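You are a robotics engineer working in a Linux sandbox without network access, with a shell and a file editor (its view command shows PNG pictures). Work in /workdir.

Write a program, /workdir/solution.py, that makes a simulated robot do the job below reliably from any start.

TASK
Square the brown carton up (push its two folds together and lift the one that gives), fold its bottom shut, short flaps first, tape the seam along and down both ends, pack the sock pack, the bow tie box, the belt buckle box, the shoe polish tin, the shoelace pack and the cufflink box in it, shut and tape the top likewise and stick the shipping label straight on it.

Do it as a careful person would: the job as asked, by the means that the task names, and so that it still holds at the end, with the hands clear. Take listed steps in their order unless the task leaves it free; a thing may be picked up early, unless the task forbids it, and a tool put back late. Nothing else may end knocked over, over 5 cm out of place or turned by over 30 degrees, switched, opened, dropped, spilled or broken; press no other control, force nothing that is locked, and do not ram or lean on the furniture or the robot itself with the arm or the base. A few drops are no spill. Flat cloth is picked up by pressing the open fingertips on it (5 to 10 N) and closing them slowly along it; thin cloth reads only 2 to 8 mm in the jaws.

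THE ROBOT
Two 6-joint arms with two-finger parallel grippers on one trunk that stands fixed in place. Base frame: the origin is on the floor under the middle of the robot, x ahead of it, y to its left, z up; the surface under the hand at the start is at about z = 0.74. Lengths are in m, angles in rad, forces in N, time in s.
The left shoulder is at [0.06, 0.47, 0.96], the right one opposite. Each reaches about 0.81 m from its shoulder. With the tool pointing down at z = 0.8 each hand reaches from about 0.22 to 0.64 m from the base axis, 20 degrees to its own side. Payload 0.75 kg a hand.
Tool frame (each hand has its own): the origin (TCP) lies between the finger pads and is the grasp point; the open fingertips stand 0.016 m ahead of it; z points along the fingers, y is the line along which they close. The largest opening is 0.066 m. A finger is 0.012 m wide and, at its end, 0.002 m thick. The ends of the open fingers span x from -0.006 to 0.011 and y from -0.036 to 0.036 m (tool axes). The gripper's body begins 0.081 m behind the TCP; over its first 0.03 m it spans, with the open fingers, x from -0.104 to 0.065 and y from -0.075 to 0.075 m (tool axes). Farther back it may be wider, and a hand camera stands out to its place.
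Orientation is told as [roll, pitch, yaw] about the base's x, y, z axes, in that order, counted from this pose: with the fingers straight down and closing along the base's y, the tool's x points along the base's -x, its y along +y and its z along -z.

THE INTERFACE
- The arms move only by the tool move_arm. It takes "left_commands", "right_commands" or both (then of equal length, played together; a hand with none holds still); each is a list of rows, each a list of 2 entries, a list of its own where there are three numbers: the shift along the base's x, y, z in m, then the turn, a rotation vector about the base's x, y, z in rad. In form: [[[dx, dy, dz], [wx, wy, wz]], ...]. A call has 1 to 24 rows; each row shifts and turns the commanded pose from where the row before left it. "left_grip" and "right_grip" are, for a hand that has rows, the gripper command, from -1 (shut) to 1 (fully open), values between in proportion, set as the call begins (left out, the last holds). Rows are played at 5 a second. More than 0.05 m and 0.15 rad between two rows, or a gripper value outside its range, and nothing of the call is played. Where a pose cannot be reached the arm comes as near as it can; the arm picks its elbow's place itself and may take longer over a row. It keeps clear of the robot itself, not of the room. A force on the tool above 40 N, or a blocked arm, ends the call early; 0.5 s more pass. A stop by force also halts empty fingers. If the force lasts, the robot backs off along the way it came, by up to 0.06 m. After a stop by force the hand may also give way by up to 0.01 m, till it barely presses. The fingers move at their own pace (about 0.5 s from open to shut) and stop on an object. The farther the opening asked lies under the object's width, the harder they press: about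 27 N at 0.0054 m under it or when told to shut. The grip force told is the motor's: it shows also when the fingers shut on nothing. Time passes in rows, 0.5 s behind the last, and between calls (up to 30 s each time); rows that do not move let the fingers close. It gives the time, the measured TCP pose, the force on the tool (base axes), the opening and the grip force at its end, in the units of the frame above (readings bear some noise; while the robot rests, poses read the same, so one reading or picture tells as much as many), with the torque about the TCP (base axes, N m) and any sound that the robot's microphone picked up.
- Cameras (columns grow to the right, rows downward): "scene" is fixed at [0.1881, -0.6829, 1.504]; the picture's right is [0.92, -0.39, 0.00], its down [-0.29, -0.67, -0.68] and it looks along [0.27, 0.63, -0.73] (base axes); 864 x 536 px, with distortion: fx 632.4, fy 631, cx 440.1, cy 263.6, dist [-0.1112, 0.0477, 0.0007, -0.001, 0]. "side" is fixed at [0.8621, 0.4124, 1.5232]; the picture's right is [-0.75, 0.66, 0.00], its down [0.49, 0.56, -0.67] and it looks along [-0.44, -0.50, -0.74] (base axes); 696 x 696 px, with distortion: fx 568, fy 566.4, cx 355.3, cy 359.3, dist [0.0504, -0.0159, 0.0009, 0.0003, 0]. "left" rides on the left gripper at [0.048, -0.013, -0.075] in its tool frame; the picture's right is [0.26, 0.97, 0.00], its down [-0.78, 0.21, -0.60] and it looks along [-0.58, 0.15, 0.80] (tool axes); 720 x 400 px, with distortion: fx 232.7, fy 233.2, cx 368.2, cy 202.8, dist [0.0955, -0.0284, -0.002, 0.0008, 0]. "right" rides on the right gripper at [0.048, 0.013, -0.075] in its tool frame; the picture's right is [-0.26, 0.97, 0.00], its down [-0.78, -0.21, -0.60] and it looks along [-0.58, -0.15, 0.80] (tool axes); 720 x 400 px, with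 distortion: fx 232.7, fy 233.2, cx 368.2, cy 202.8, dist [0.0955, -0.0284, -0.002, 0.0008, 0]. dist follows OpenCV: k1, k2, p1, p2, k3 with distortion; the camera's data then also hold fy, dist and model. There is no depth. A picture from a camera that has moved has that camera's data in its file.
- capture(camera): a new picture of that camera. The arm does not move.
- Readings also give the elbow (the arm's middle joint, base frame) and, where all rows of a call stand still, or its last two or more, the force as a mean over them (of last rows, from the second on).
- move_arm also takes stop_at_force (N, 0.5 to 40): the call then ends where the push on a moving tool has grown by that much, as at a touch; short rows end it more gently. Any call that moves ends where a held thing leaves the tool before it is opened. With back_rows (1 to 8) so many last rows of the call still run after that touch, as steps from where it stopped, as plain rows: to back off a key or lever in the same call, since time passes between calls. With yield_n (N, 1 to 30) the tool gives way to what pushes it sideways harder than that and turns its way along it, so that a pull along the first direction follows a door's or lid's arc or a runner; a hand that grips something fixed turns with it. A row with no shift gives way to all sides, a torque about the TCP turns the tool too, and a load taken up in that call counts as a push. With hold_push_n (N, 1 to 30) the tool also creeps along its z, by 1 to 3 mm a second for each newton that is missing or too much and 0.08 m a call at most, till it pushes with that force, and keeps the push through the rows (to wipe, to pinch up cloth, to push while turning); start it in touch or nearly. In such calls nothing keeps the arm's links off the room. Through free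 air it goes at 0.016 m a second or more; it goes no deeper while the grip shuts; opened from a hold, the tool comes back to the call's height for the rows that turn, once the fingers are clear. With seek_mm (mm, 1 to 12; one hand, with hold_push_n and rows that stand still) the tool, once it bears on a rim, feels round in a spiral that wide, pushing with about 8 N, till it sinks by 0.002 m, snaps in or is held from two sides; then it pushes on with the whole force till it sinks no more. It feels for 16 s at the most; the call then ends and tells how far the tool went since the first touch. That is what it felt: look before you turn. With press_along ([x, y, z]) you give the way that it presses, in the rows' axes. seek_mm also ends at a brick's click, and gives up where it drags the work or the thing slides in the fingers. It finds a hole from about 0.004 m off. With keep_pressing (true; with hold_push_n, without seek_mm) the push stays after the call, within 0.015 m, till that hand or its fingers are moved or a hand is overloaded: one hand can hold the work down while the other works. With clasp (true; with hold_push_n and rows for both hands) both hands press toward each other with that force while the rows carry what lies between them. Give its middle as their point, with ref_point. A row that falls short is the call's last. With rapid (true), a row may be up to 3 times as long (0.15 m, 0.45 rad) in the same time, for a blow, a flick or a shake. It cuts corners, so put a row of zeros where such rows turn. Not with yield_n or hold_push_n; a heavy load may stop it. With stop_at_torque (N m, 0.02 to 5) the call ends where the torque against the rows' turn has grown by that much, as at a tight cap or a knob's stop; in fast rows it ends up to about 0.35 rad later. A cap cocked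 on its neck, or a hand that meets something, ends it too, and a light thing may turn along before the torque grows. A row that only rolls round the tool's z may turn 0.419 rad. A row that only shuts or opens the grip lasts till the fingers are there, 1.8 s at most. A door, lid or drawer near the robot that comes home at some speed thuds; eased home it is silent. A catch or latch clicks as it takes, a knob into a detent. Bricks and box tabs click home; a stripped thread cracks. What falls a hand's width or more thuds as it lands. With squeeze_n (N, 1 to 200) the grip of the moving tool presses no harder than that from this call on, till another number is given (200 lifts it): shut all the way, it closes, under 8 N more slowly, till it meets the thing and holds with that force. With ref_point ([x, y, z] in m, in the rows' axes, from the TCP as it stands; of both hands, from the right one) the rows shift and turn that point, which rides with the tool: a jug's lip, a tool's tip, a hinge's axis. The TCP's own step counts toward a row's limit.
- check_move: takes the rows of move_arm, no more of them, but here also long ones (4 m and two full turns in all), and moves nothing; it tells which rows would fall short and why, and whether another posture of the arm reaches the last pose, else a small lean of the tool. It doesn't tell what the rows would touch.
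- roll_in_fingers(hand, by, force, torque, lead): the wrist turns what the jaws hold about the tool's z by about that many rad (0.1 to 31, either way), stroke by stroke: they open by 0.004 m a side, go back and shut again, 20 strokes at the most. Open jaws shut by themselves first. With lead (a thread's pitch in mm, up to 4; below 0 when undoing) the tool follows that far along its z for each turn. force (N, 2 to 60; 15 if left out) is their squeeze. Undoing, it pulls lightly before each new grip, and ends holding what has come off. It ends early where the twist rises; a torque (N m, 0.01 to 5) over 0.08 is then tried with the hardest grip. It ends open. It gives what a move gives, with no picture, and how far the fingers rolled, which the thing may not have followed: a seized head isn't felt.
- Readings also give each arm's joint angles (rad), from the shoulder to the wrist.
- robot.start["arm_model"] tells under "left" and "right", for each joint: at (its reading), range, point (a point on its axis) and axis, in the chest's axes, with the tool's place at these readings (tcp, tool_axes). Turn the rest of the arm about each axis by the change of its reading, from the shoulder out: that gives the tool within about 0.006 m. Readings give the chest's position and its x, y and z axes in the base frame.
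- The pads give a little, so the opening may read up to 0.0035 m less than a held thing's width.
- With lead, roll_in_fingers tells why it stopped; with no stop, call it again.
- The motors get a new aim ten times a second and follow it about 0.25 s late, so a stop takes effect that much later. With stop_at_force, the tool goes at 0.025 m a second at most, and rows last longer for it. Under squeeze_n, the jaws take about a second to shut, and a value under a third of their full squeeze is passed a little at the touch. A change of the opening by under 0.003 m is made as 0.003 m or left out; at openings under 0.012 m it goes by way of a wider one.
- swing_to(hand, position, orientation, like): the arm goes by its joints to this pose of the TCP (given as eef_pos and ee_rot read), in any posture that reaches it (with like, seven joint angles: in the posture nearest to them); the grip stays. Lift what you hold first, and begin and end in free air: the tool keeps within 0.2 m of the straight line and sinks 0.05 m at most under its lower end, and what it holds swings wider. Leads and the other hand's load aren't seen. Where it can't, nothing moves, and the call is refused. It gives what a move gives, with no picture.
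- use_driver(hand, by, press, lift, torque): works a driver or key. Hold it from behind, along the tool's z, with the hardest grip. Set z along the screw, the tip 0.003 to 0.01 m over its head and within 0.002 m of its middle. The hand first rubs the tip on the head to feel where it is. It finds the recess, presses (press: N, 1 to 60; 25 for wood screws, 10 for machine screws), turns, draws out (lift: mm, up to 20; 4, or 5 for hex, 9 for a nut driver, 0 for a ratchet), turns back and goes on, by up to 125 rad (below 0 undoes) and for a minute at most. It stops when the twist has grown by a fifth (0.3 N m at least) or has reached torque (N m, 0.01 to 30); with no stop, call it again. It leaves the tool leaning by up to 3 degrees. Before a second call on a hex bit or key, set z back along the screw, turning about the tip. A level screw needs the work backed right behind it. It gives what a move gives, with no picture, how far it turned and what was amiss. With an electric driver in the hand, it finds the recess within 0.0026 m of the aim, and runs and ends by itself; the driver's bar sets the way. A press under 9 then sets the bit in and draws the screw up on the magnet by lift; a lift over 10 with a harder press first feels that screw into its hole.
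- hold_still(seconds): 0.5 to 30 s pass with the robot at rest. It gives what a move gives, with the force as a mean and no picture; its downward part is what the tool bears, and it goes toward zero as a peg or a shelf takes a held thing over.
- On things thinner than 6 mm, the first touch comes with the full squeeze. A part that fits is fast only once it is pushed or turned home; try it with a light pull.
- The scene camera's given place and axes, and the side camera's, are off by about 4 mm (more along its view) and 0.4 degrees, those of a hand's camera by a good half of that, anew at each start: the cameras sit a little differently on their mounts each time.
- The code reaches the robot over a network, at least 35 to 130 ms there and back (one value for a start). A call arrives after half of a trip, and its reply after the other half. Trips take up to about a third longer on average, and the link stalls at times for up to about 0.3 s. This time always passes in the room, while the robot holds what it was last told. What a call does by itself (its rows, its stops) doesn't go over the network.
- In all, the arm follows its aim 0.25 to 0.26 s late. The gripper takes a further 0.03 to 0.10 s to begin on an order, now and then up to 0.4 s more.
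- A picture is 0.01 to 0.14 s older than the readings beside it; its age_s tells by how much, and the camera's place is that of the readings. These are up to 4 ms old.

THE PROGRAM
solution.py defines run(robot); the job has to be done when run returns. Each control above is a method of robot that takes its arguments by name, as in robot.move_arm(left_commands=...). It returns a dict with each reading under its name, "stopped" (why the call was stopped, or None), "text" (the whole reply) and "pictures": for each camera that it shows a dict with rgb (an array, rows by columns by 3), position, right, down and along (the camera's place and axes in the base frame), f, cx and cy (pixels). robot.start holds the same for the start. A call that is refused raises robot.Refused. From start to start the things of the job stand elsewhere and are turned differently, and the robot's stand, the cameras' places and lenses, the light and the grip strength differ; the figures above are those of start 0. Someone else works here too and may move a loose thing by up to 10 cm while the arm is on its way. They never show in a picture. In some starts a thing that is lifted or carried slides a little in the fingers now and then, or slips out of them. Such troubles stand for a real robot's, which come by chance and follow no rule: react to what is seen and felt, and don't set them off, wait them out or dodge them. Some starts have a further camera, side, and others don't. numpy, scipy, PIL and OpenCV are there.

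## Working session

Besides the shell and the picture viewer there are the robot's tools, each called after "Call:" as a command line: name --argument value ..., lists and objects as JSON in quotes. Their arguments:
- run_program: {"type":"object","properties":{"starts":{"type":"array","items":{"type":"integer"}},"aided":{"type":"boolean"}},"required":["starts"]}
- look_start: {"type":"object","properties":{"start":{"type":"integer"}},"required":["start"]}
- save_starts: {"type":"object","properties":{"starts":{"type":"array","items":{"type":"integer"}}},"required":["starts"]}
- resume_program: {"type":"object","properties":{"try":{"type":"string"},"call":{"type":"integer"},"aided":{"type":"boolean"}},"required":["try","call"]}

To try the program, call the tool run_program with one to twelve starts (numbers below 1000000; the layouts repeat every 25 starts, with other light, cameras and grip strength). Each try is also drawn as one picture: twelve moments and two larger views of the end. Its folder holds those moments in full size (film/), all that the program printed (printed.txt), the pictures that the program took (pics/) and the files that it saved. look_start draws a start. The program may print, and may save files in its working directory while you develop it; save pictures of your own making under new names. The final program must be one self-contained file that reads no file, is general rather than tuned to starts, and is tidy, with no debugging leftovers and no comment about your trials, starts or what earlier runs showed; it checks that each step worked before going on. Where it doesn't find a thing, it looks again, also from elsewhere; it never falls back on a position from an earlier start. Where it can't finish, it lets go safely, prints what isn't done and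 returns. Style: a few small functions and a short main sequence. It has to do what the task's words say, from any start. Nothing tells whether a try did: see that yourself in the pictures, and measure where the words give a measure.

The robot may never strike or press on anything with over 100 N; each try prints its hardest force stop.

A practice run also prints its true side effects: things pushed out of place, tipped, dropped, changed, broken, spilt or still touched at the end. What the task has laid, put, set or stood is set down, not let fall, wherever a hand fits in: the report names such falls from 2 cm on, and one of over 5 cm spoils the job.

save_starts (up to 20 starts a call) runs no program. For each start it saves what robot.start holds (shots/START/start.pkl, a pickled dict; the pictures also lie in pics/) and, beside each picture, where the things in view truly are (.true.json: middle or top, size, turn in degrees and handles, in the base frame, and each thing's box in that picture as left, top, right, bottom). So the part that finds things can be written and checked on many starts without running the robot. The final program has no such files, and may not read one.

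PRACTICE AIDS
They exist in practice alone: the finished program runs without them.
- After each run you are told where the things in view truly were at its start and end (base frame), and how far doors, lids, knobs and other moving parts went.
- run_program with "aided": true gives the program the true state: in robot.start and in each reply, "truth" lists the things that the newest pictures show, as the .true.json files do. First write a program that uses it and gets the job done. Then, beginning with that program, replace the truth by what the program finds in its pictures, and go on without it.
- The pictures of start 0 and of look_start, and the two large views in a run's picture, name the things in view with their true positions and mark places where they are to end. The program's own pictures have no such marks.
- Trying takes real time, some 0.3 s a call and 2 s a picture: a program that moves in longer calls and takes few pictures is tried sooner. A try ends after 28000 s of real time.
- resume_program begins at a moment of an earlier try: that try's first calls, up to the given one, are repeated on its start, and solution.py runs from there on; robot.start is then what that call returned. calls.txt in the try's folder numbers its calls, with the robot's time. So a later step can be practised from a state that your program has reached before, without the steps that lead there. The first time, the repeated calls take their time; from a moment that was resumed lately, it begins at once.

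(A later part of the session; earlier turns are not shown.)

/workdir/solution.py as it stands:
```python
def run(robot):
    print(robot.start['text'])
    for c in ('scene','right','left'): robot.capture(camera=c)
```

```bash
cd /workdir && python3 - <<'E'
import cv2,glob,numpy as np
rows=[]
for r in ('106','107','108','109'):
    fs=sorted(glob.glob(f'runs/{r}_start246/pics/*.png')); print(fs)
    sc=[f for f in fs if 'scene' in f][-1]; rt=[f for f in fs if 'right' in f][-1]
    a=cv2.imread(sc)[0:400,100:600]; b=cv2.imread(rt)
    rows.append((255*(np.hstack([a,b])/255.)**0.7).astype(np.uint8))
cv2.imwrite('v/m.png',np.vstack(rows))
E
cat src/f_survey.py | sed -n 1,200p
```

```text
['runs/106_start246/pics/208_scene.png', 'runs/106_start246/pics/209_right.png', 'runs/106_start246/pics/210_left.png']
['runs/107_start246/pics/211_scene.png', 'runs/107_start246/pics/212_right.png', 'runs/107_start246/pics/213_left.png']
['runs/108_start246/pics/213_scene.png', 'runs/108_start246/pics/214_right.png', 'runs/108_start246/pics/215_left.png']
['runs/109_start246/pics/214_scene.png', 'runs/109_start246/pics/215_right.png', 'runs/109_start246/pics/216_left.png']
SECTION='Finding one\'s bearings'
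ARM_SIGMA=np.array([.015,.015,.015,.05,.05,.04]+[.008]*6+[.002]*3+[.004]*3); SCENE_SIGMA=np.array([.005]*3+[.006]*3)
ALL_ROUND=[(0.10,0,0.33,0),(0.12,0.1,0.28,1.3),(0.22,0.12,0.24,0.3),(0.26,0,0.22,0),(0.22,-0.12,0.24,-0.3),(0.12,-0.1,0.28,-1.3),(0,0,0.27,-2.2)]
SPYING=[(0.04,0.06,0.32,0),(0.06,-0.06,0.32,1.2)]
GRID=np.moveaxis(np.mgrid[0.2:0.699:0.005,-0.7:0.699:0.005,TABLE+0.002:TABLE+0.1:0.02],0,-1)
class Job:
    """The robot and what it knows about the table."""
    def __init__(s,robot):
        s.rig=Rig(robot); s.box=None; s.gun=None; s.label=None; s.goods=[]; s.packed=[]; s.shaken=False; s.carried=None; s.clutter=[]
    def around(s,*but):
        """Everything on the table as solids, but for some things."""
        things=[thing for thing in (s.gun,s.label,*s.goods) if thing and thing.place is not None and thing not in but]
        return s.clutter+[solid for thing in things for solid in thing.solids()]+(s.box.boards() if s.box and s.box not in but else [])
    def large(s,but):
        """The solids that may hide a thing or be taken for it."""
        return s.box.boards()+[solid for thing in (s.gun,s.label) if thing.place is not None and thing is not but for solid in thing.solids()]
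    def look_at_box(s,corner_range=4,flap_range=10,hands=SIDE,or_else=()):
        """Find the carton again, if need be from more sides, as it is thought to be or else in one of some other states."""
        target=spot(s.box.place,s.box.rim()*0.7 if s.box.upright else 0.08*np.sin(s.box.corner)); views=[]; boxes=[s.box,*or_else]
        for stands,least in (([(0.27,0.12,0.25,0),(0.27,-0.12,0.25,0)],0.5),([(0.18,0,0.33,0),(0.35,0,0.2,0)],0.33)):
            for hand in hands: views+=look(s.rig,s.rig.arms[hand],target,stands,s.around()); s.park(s.rig.arms[hand])
            views.append(s.rig.shoot('scene')); scores=[box.find(views,corner_range,flap_range,least) for box in boxes]
            if any(scores): s.box=boxes[np.argmax(scores)]; return
            corner_range*=3; flap_range*=2
        raise Trouble('the carton does not look as it should')
    def box_moved(s):
        """Whether the carton, seen from where the hands are, has been moved since it was last looked at; notes its new place."""
        box=copy.deepcopy(s.box); views=[s.rig.shoot(name) for name in ('scene',*SIDE)]
        moved=(box.find(views,0.1,0.1) or box.find(views[:1],0.1,0.1)) and norm((box.place-s.box.place)*[1,1,0.15])>0.014
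        if moved: s.box.place=box.place
        return moved
    def check_box(s):
        if s.box_moved(): raise Trouble('the carton has been moved')
    def look_for(s,thing,arm,from_above=False):
        """Find a thing again from where the hand is, and failing that from further places; tells how far it has moved."""
        before=thing.place; views=look(s.rig,arm,thing.top(),SPYING,s.around()) if from_above else [s.rig.shoot(arm.name)]; views.append(s.rig.shoot('scene'))
        for k,shift in enumerate(((0,0),(0,0.15),(0,-0.15),(-0.1,0),(0.1,0),(0,0.3),(0,-0.3),(0,0))):
            if thing.find(views,s.large(thing),s.edge,0.14 if k<2 else 1): return norm(thing.place[:2]-before[:2])
            views+=look(s.rig,arm,spot(before[:2]+shift),SPYING,s.around())
        raise Trouble(f'the {thing.name} is lost')
    def park(s,*arms):
        for arm in arms or s.rig.arms.values(): travel(s.rig,arm,PARK,s.around())
def find_flat(views):
    """The flat carton's rough place."""
    def parts(x): return [(CARD,[corners((spot(x,0.005),rz(x[2]),[TALL/2+FLAP,(LONG+SHORT)/2,0.001]))])]
    guesses=[(*xy,heading) for view in views for xy in view.blobs(CARD,0,0.02,0.2) for heading in rad([-60,-30,0,30,60,90])]
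    place,share=match(views,parts,guesses,[0.02,0.02,0.1])
    if share<0.5: return None
    return Carton([*place[:2],wrap(place[2],np.pi)],corner=FLAT)
def calibrate(rig,box,views):
    """Find the errors of both arms and of the cameras, and the flat carton's place, from its outline in all the views."""
    share_of={'left':slice(3,21),'right':slice(21,39),'scene':slice(39,45)}
    def model(x): return box.boards(np.r_[x[:3],FLAT,np.zeros(4)]),[view.correct(x[share_of[view.name]]) for view in views]
    x,share=fit_outline(np.r_[box.place,np.zeros(42)],np.r_[0.02,0.02,0.05,ARM_SIGMA,ARM_SIGMA,SCENE_SIGMA],model,(35,20,8,4,3))
    if share>0.6: box.place=x[:3]; rig.left.errors,rig.right.errors,rig.scene_errors=(x[part] for part in share_of.values())
    return share>0.6
def get_bearings(job):
    rig=job.rig; views=[rig.shoot(name) for name in ('scene',*SIDE)]; job.park()
    for attempt in range(3):
        views+=[rig.shoot('scene')]; box=find_flat(views); middle=spot(box.place if box else (0.45,0.15-0.3*attempt)); views=[]
        for arm in (rig.right,rig.left): views+=look(rig,arm,middle,ALL_ROUND,[]); job.park(arm)
        views+=[rig.shoot('scene')]
        if box and calibrate(rig,box,views): job.box=box; return views
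    raise Trouble('the flat carton was not found')
def look_over(job):
    rig=job.rig; views=[]
    for arm,targets in ((rig.right,[(0.5,-0.55)]),(rig.left,[(0.38,0),(0.58,0.05),(0.58,0.25),(0.38,0.2),(0.38,0.4),(0.58,0.45)])):
        for target in targets: views+=look(rig,arm,spot(target),SPYING,job.around())
        job.park(arm)
    return views
def survey(job):
    views=get_bearings(job); views+=look_over(job); take_stock(job,views)
def take_stock(job,views):
    heights=carve(views); job.edge=GRID[np.argmax((heights[:,40:-40]==0).mean(1)>0.3),0,0,0]; job.gun,job.label,job.goods=Gun(),Label(),shopping_list()
    for thing in (job.gun,job.label,*job.goods):
        if not thing.find(views,job.large(thing),job.edge): raise Trouble(f'the {thing.name} was not found')
    map_clutter(job,heights)
def carve(views):
    """For each spot of the grid, the height up to which no two views show the bare table through it."""
    points=GRID.reshape(-1,3); votes=0
    for view in views:
        _,saturation,value=view.hsv(); votes+=view.sees(points)&(view.sample(((saturation<0.13)&(value>0.6)).astype(np.float32),points)>0.9)
    return 0.02*np.cumprod(votes.reshape(GRID.shape[:3])<2,axis=2).sum(2)
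def map_clutter(job,heights):
    """Whatever else stands on the table, as blocks."""
    floor=GRID[:,:,0].reshape(-1,3); job.clutter=[]; heights[GRID[:,:,0,0]<job.edge+0.01]=0
    spheres=np.column_stack([floor,np.full(len(floor),0.014)])
    for middle,M,half in job.around(): heights[gaps(spheres,stack([(spot(middle),M,half)])).reshape(heights.shape)<0]=0
    tiles=(heights*ndimage.binary_opening(heights>0,np.ones((2,2)))).reshape(50,2,140,2).max((1,3))
    while tiles.any():
        i,j=np.argwhere(tiles)[0]; height=tiles[i,j]; wide=np.argmin(np.append(tiles[i,j:]==height,False)); deep=np.argmin(np.append((tiles[i:,j:j+wide]==height).all(1),False))
        low=np.array([0.1975+0.01*i,-0.7025+0.01*j,TABLE]); job.clutter.append(block(low,low+[0.01*deep,0.01*wide,height])); tiles[i:i+deep,j:j+wide]=0
```

View /workdir/v/m.png

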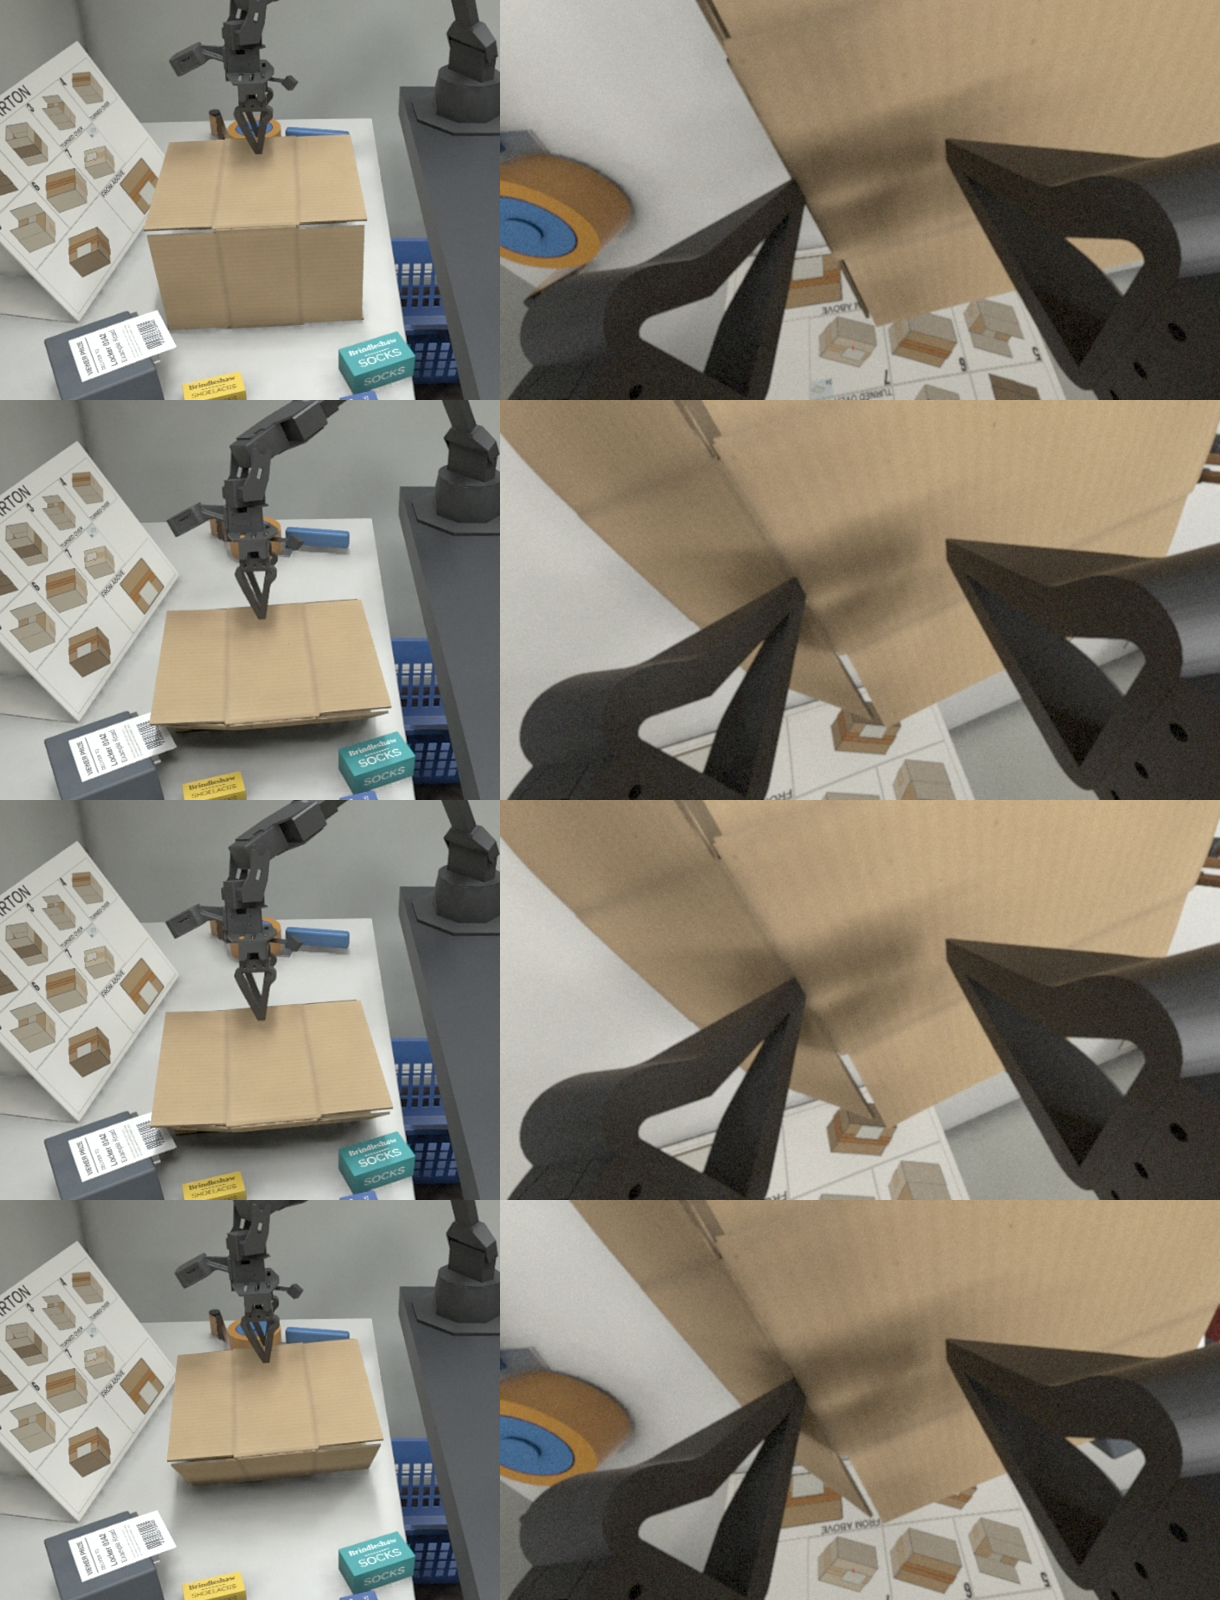

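```bash
cd /workdir && cp final_105.py solution.py; cat dev/h.py; ls runs/*/log.txt | wc -l; for f in $(ls runs/*/log.txt | tail -60); do grep -B2 -A2 'hold_still' $f | grep -B2 -A2 -m1 'hold_still' | head -0; done; grep -n -m3 -B3 -A3 hold_still runs/085*/log.txt | head -20 | cut -c1-260
```

```text
# ---- dev harness
import sys, os, pickle, json, glob, time, traceback
LOG=open('log.txt','w'); np.set_printoptions(precision=3,suppress=True,linewidth=220); deg=np.degrees
def log(*a): print(*a,file=LOG); LOG.flush()
TRUTH={}; FRESH={}; COUNT=[0]; _call=Rig.call
def _logged(s,name,**kw):
    try: r=_call(s,name,**kw)
    except s.robot.Refused as e: COUNT[0]+=1; log(COUNT[0],'!! refused',name,str(e)[:150]); raise
    COUNT[0]+=1
    for t in r.get('truth',[]): TRUTH[t['name']]=t; FRESH[t['name']]=COUNT[0]
    for h,a in s.arms.items():
        if h+'_commands' in kw or kw.get('hand')==h:
            q=a.read(r); p,M=a.pose(q); p0,M0=a.pose()
            log(COUNT[0],name[0],h[0],'at',p,'err',np.round((p-p0)*1000).astype(int),'rot',np.round(turn_of(M@M0.T)*1000).astype(int),'push',np.round(a.push,1),'w',r[h+'_width'],'q',np.round(q,2),'F',r[h+'_force'])
    extra=[l for l in r['text'].split('\n') if l and not l.startswith(('left_','right_','chest','clock','left joints allow','right joints allow','stops so far'))]
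    if extra==['heard: rip']: log('   rip')
    elif extra: log('   !!',COUNT[0],str(extra)[:200])
    return r
Rig.call=_logged
def now(n): return TRUTH[n] if n in TRUTH and COUNT[0]-FRESH[n]<25 else None
def true_box():
    f=lambda *ns:' '.join(('%.0f'%now('brown carton '+n)['now'] if now('brown carton '+n) else '.') for n in ns); c=now('brown carton'); W=('front','left','back','right')
    return f"{c and (c['centre'],c['yaw'],c['tilt'])} wall {f('right wall')} bot {f(*[w+' bottom flap' for w in W])} top {f(*[w+' top flap' for w in W])}"
def watch(name,after,owner=None):
    f=getattr(owner,name) if owner else globals().get(name)
    if f is None: return
    def g(*a,**k):
        t=time.process_time(); out=f(*a,**k)
        try: after(out,time.process_time()-t,*a,**k)
        except Exception as e: log('## watch failed',name,repr(e))
        return out
    setattr(owner,name,g) if owner else globals().__setitem__(name,g)
SHARE=[0]
watch('fit_outline',lambda out,t,*a:SHARE.__setitem__(0,out[1]))
def box_error(box):
    c=now('brown carton')
    if not c: return ''
    m=min((b[0] for b in box.boards()[::6]),key=lambda m:norm(m-c['centre'])); return f"ERR {np.round((m-c['centre'])*1000).astype(int)} {wrap(deg(box.place[2])-c['yaw']-90,180):.1f}"
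watch('find',lambda out,t,box,views,*a:log('##',COUNT[0],'box',int(out),'U' if box.upright else 'L',f'{SHARE[0]:.2f} {t:.0f}s',box.place[:2],f'{deg(box.place[2]):.1f} c{deg(box.corner):.0f}',np.round(box.flaps).astype(int),box_error(box),'|',true_box()),Carton)
watch('calibrate',lambda out,t,rig,box,views:log('##',COUNT[0],'cal',out,f'{SHARE[0]:.2f} {t:.0f}s n={len(views)}',box.place,box_error(box),'\n',*[f'{np.round(e*1000).astype(int)}\n' for e in (rig.left.errors,rig.right.errors,rig.scene_errors)]))
if os.path.exists('/workdir/dev/h2.py'): exec(open('/workdir/dev/h2.py').read())
class Pickler(pickle.Pickler):
    def persistent_id(s,o):
        if isinstance(o,type) and o.__name__ in globals() and globals()[o.__name__] is o and o.__name__!='Rotation': return o.__name__
class Unpickler(pickle.Unpickler):
    def persistent_load(s,n): return globals()[n]
def checkpoint(job,k):
    rig=job.rig; robot,reply=rig.robot,rig.reply; rig.robot=None; rig.reply={a:b for a,b in reply.items() if a!='pictures'}; views=job.__dict__.pop('views',None)
    with open(f'ck_{k}.pkl','wb') as f: Pickler(f).dump((COUNT[0],job,TRUTH,FRESH))
    rig.robot,rig.reply=robot,reply
def restore(run,k):
    with open(sorted(glob.glob(f'/workdir/runs/{run}*/ck_{k}.pkl'))[0],'rb') as f: COUNT[0],job,T,F=Unpickler(f).load()
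    TRUTH.update(T); FRESH.update(F)
    job.rig.heard=''; job.__dict__.setdefault('shaken',False)
    if not hasattr(job.rig,'greys'): job.rig.greys={n:table_grey(cv2.imread(glob.glob(f'/workdir/runs/{run}*/pics/000_{n}.png')[0])[:,:,::-1].copy()) for n in ('scene',*SIDE)}
    for g in job.goods: g.__dict__.update({k:v for n in shopping_list() if n.name==g.name for k,v in n.__dict__.items()})
    return job
_shoot=Rig.shoot; SHOTS=[]
def _kept(s,name):
    r=s.robot.capture(camera=name); COUNT[0]+=1; log(COUNT[0],'capture',name); c=r['pictures'][name]
    for t in r.get('truth',[]): TRUTH[t['name']]=t; FRESH[t['name']]=COUNT[0]
    with open('shots.pkl','ab') as f: pickle.dump((COUNT[0],name,{k:w for k,w in s.reply.items() if k not in('pictures','text','truth')},{k:w for k,w in c.items() if k!='rgb'},int(c['rgb'][::7,::7].sum()),r.get('truth',[])),f)
    return View(s,name,c)
Rig.shoot=_kept
_play=Rig.play
def _snapped(s,**paths):
    out=_play(s,**paths); f=sys._getframe(1); names=[]
    while f: names.append(f.f_code.co_name); f=f.f_back
    if SNAP and SNAP.split(':')[0] in names and not {'travel','look_at_box','look_for'}&set(names):
        for cam in (SNAP.split(':')[1:] or ['scene']): s.shoot(cam)
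        log('#t',COUNT[0],true_box())
    return out
Rig.play=_snapped
def run(robot):
    first=0
    if RESUME: job=restore(*RESUME); job.rig.robot=robot; first=RESUME[1]
    else: job=Job(robot)
    t0=time.time()
    for k in range(first,min(len(STEPS),STOP)):
        name,step=STEPS[k]; checkpoint(job,k); log('## STEP',k,name,'at call',COUNT[0],f'{time.time()-t0:.0f}s')
        try: do(job,step)
        except Exception as e:
            log('## FAILED',k,name,repr(e),'\n',''.join(traceback.format_exc().splitlines(True)[-14:])); print('FAILED',k,name,repr(e)); checkpoint(job,'fail')
            if 'dry' in os.getcwd(): raise
            for n in ('scene','left','right'): job.rig.shoot(n)
            withdraw(job); return
    checkpoint(job,k+1); STOP>50 and withdraw(job); log('## END at call',COUNT[0],f'{time.time()-t0:.0f}s'); print('done',k)
166
```

```bash
cd /workdir && python3 - <<'E'
import cv2,glob,numpy as np
ims=[]
for n in ('213_left','215_left','220_right','222_right'):
    ims.append((255*(cv2.imread(f'runs/105_start246/pics/{n}.png')/255.)**0.7).astype(np.uint8))
cv2.imwrite('v/m.png',np.vstack([np.hstack(ims[:2]),np.hstack(ims[2:])]))
E
cat src/c_plan.py
```

```text
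SECTION='Ways through free air'
NOTE='Spheres (x, y, z, radius) that cover a finger and the rest of the hand, in tool axes.'
FINGER=np.array([[.002,.002,.012,.005],[.001,.005,-.002,.010],[0,.008,-.02,.016],[.012,.011,-.043,.016],[-.012,.011,-.043,.016],[0,.01,-.065,.021]])
PALM=np.array([[0,y,-.086,.023] for y in (-.058,-.03,0,.03,.058)]+[[0,0,-.115,.04],[0,.03,-.115,.028],[0,-.03,-.115,.028],[0,0,-.16,.035],[0,0,-.2,.042],[-.094,0,-.112,.033],[-.055,0,-.125,.02],[.055,0,-.08,.016],[.04,0,-.095,.016]])
FINGERTIPS=np.array([[x,y,0.016] for x in (-0.004,0.007) for y in (-0.002,0.002)]); TIP=FINGERTIPS.mean(0)
NOTE="The layer of things on the table and what stands behind it; the robot's deck and the axes of its shoulders."
ROOM=[block([-1,-2,0],[2,2,.82]),block([.69,-2,0],[2,2,1.06])]
TRUNK=stack([block([-.5,-.62,0],[.16,.62,.83])]+[block(shoulder(hand)-Z*0.13,shoulder(hand)) for hand in SIDE])
WRISTS=np.array([[0,0,1.5,*wrist] for wrist in [(0,1,0),(0,-1,0),(2,-1,-2),(2,1,-2),(-2,1,2),(-2,-1,2),(3,1,0),(-3,1,0),(2,1,2),(-2,1,-2)]])
def poke(point,normal,M):
    """Pose in which the shut fingertips, turned as M, touch a point of a face."""
    return point-M@TIP-normal*((FINGERTIPS-TIP)@M.T@normal).min(),M
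def attitude(spin,across,along):
    """Axes of a hand that points down, spun by some degrees and slanted by two slopes."""
    return tool([across,along,-1],rz(rad(spin))@Y)
def raised(arm,pose,height):
    """A pose above the given one, leant towards the shoulder if the arm needs that."""
    axis=unit(np.cross(pose[0]-shoulder(arm.name),Z))
    for lean in np.arange(0,0.7,0.1):
        p,M=pose[0]+Z*height,rv(axis*lean)@pose[1]
        if norm(p-M[:,2]*WRIST-shoulder(arm.name))<0.58: break
    return p,M
def lift_off(rig,arm):
    """Take a hand that is not parked straight up from whatever it touches."""
    arm.relax(); way=[rig.at(arm),raised(arm,rig.at(arm),0.05)]
    if not np.allclose(arm.q,PARK) and arm.can_track(way): rig.go(**{arm.name:way})
def body(arm,q,grip=None):
    """Spheres that cover the arm, its hand and what the hand holds."""
    p,M,points,_=chain(arm.name,q+arm.errors[:6]); finger=FINGER+[0,0.0165*((arm.grip if grip is None else grip)+1),0,0]
    hand=np.vstack([finger,finger*[1,-1,1,1],PALM,arm.held]); links=np.vstack([np.linspace(points[2],points[3],7)[:-1],np.linspace(points[2],points[0],7)[1:4]])
    return np.vstack([np.column_stack([p+hand[:,:3]@M.T,hand[:,3]]),np.column_stack([links,np.full(len(links),0.042)])])
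def own_room(spheres):
    """How much farther a body keeps from the trunk than the robot insists on, and its hand from its own upper arm."""
    return min((gaps(spheres[:-3],TRUNK)-[0.012,0.118,0.118]).min(),apart(spheres[:-9],spheres[-3:]))
def room_for(arm,pose,stacked,grip):
    """How far the arm keeps from the solids at a pose, less a little if its elbow or wrist is nearly straight."""
    for near in WRISTS[:3]:
        try: q=arm.solve(pose,near)
        except Unreachable: continue
        spheres=body(arm,q,grip); return min(gaps(spheres,stacked).min(),2*own_room(spheres),0.012)-0.01*ramp(q[2],0.9,0.5)-0.01*ramp(abs(q[4]),0.5,0.1)
    return -1
def join(start,goal,clear,chance):
    """Grow a random tree of clear joint moves from either end until the two meet."""
    trees=[[[start]],[[goal]]]; low=LOW+[1.6,.7,.55,.05,2.2 if min(start[4],goal[4])>0 else .05,.05]
    for k in range(1500):
        q=start+(goal-start)*chance.random()+chance.normal([0,-.25,0,0,0,0],np.array([.3,.35,.3,.5,.5,.5])*(1+k/300)); q=np.clip(q,low,HIGH-[1,.05,.3,.05,.05,.05])
        near=min(trees[k%2],key=lambda way:np.abs(way[-1]-q).sum()); q=near[-1]+(q-near[-1])*min(1,chance.uniform(0.15,1.5)/np.abs(q-near[-1]).max())
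        if clear(near[-1],q):
            trees[k%2].append(near+[q]); far=min(trees[1-k%2],key=lambda way:np.abs(way[-1]-q).sum())
            if clear(q,far[-1]): return (near+[q]+far[::-1])[::1-2*(k%2)]
def shorten(way,clear):
    """Cut the corners of a way, wherever that leaves it clear."""
    for _ in range(2):
        rest=[q for a,b in zip(way,way[1:]) for q in ((a+b)/2,b)]; way=way[:1]
        while rest:
            k=next(k for k in reversed(range(len(rest))) if k==0 or clear(way[-1],rest[k])); way.append(rest[k]); rest=rest[k+1:]
    return way
def route(arm,goal,other,solids):
    """Corners of a joint path to the goal that keeps clear of the solids and of the other arm; a load goes the lowest of several.
    Near an end each part of the arm may come as close to a solid as it is there, or failing that as close as any part is."""
    stacked=stack(ROOM+solids); them=body(other,other.q); chance=np.random.default_rng(0)
    def room(q):
        mine=body(arm,q); return np.r_[gaps(mine,stacked).min(pooled).ravel(),apart(mine,them)-0.015,own_room(mine)+0.015]
    def free(q): return (room(q)>=np.min([np.minimum(0.025,there-0.004+0.03*np.abs(q-end).max()) for end,there in ends],0)).all()
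    def clear(a,b):
        n=int(np.abs((b-a)*[1,1,1,.5,.6,.35]).max()/0.035)+1
        return all(free(a+(b-a)*k/n) for k in sorted(range(1,n+1),key=lambda k:-(k&-k)))
    for pooled in ((),0):
        ends=[(q,room(q)) for q in (arm.q,goal)]
        if clear(arm.q,goal): return [goal]
        ways=[shorten(way,clear) for way in (join(arm.q,goal,clear,chance) for _ in range(4 if len(arm.held) else 1)) if way]
        if ways: return min(ways,key=lambda way:max(arm.pose(q)[0][2] for a,b in zip(way,way[1:]) for q in np.linspace(a,b,5)))[1:]
    raise Unreachable('there is no free way for the arm')
def posture(arm,poses,fits=lambda path:True):
    """Joints for the first of the poses from which all of them can be followed."""
    seen=[]; paths=[]; trouble=Unreachable(f'the {arm.name} arm has no fit posture')
    for near in WRISTS:
        try:
            q=arm.solve(poses[0],near)
            if not any(np.allclose(q,other) for other in seen): seen.append(q); paths.append(np.array([q]+arm.track(poses[1:],q=q)))
        except Unreachable as why: trouble=why
    paths=[path for path in paths if fits(path) and min(own_room(body(arm,q,0)) for q in path)>-0.002]
    if not paths: raise trouble
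    return min(paths,key=lambda path:np.abs(np.diff(path,axis=0)).sum()+0.3*np.abs(path[0]-arm.q).sum()+0.5*np.abs(path[:,3]).max())[0]
def travel(rig,arm,goal,solids,grip=None):
    """Bring an arm through free air to some joints, or to the start of a list of poses."""
    q=posture(arm,goal) if isinstance(goal,list) else goal; arm.relax()
    if grip is not None and grip!=arm.grip: rig.grip(arm,grip)
    for _ in range(4):
        if np.allclose(arm.q,q) or all(rig.slew(arm,corner) for corner in route(arm,q,rig.other(arm),solids)): return
    raise Unreachable(f'the {arm.name} arm is held up on its way')
```

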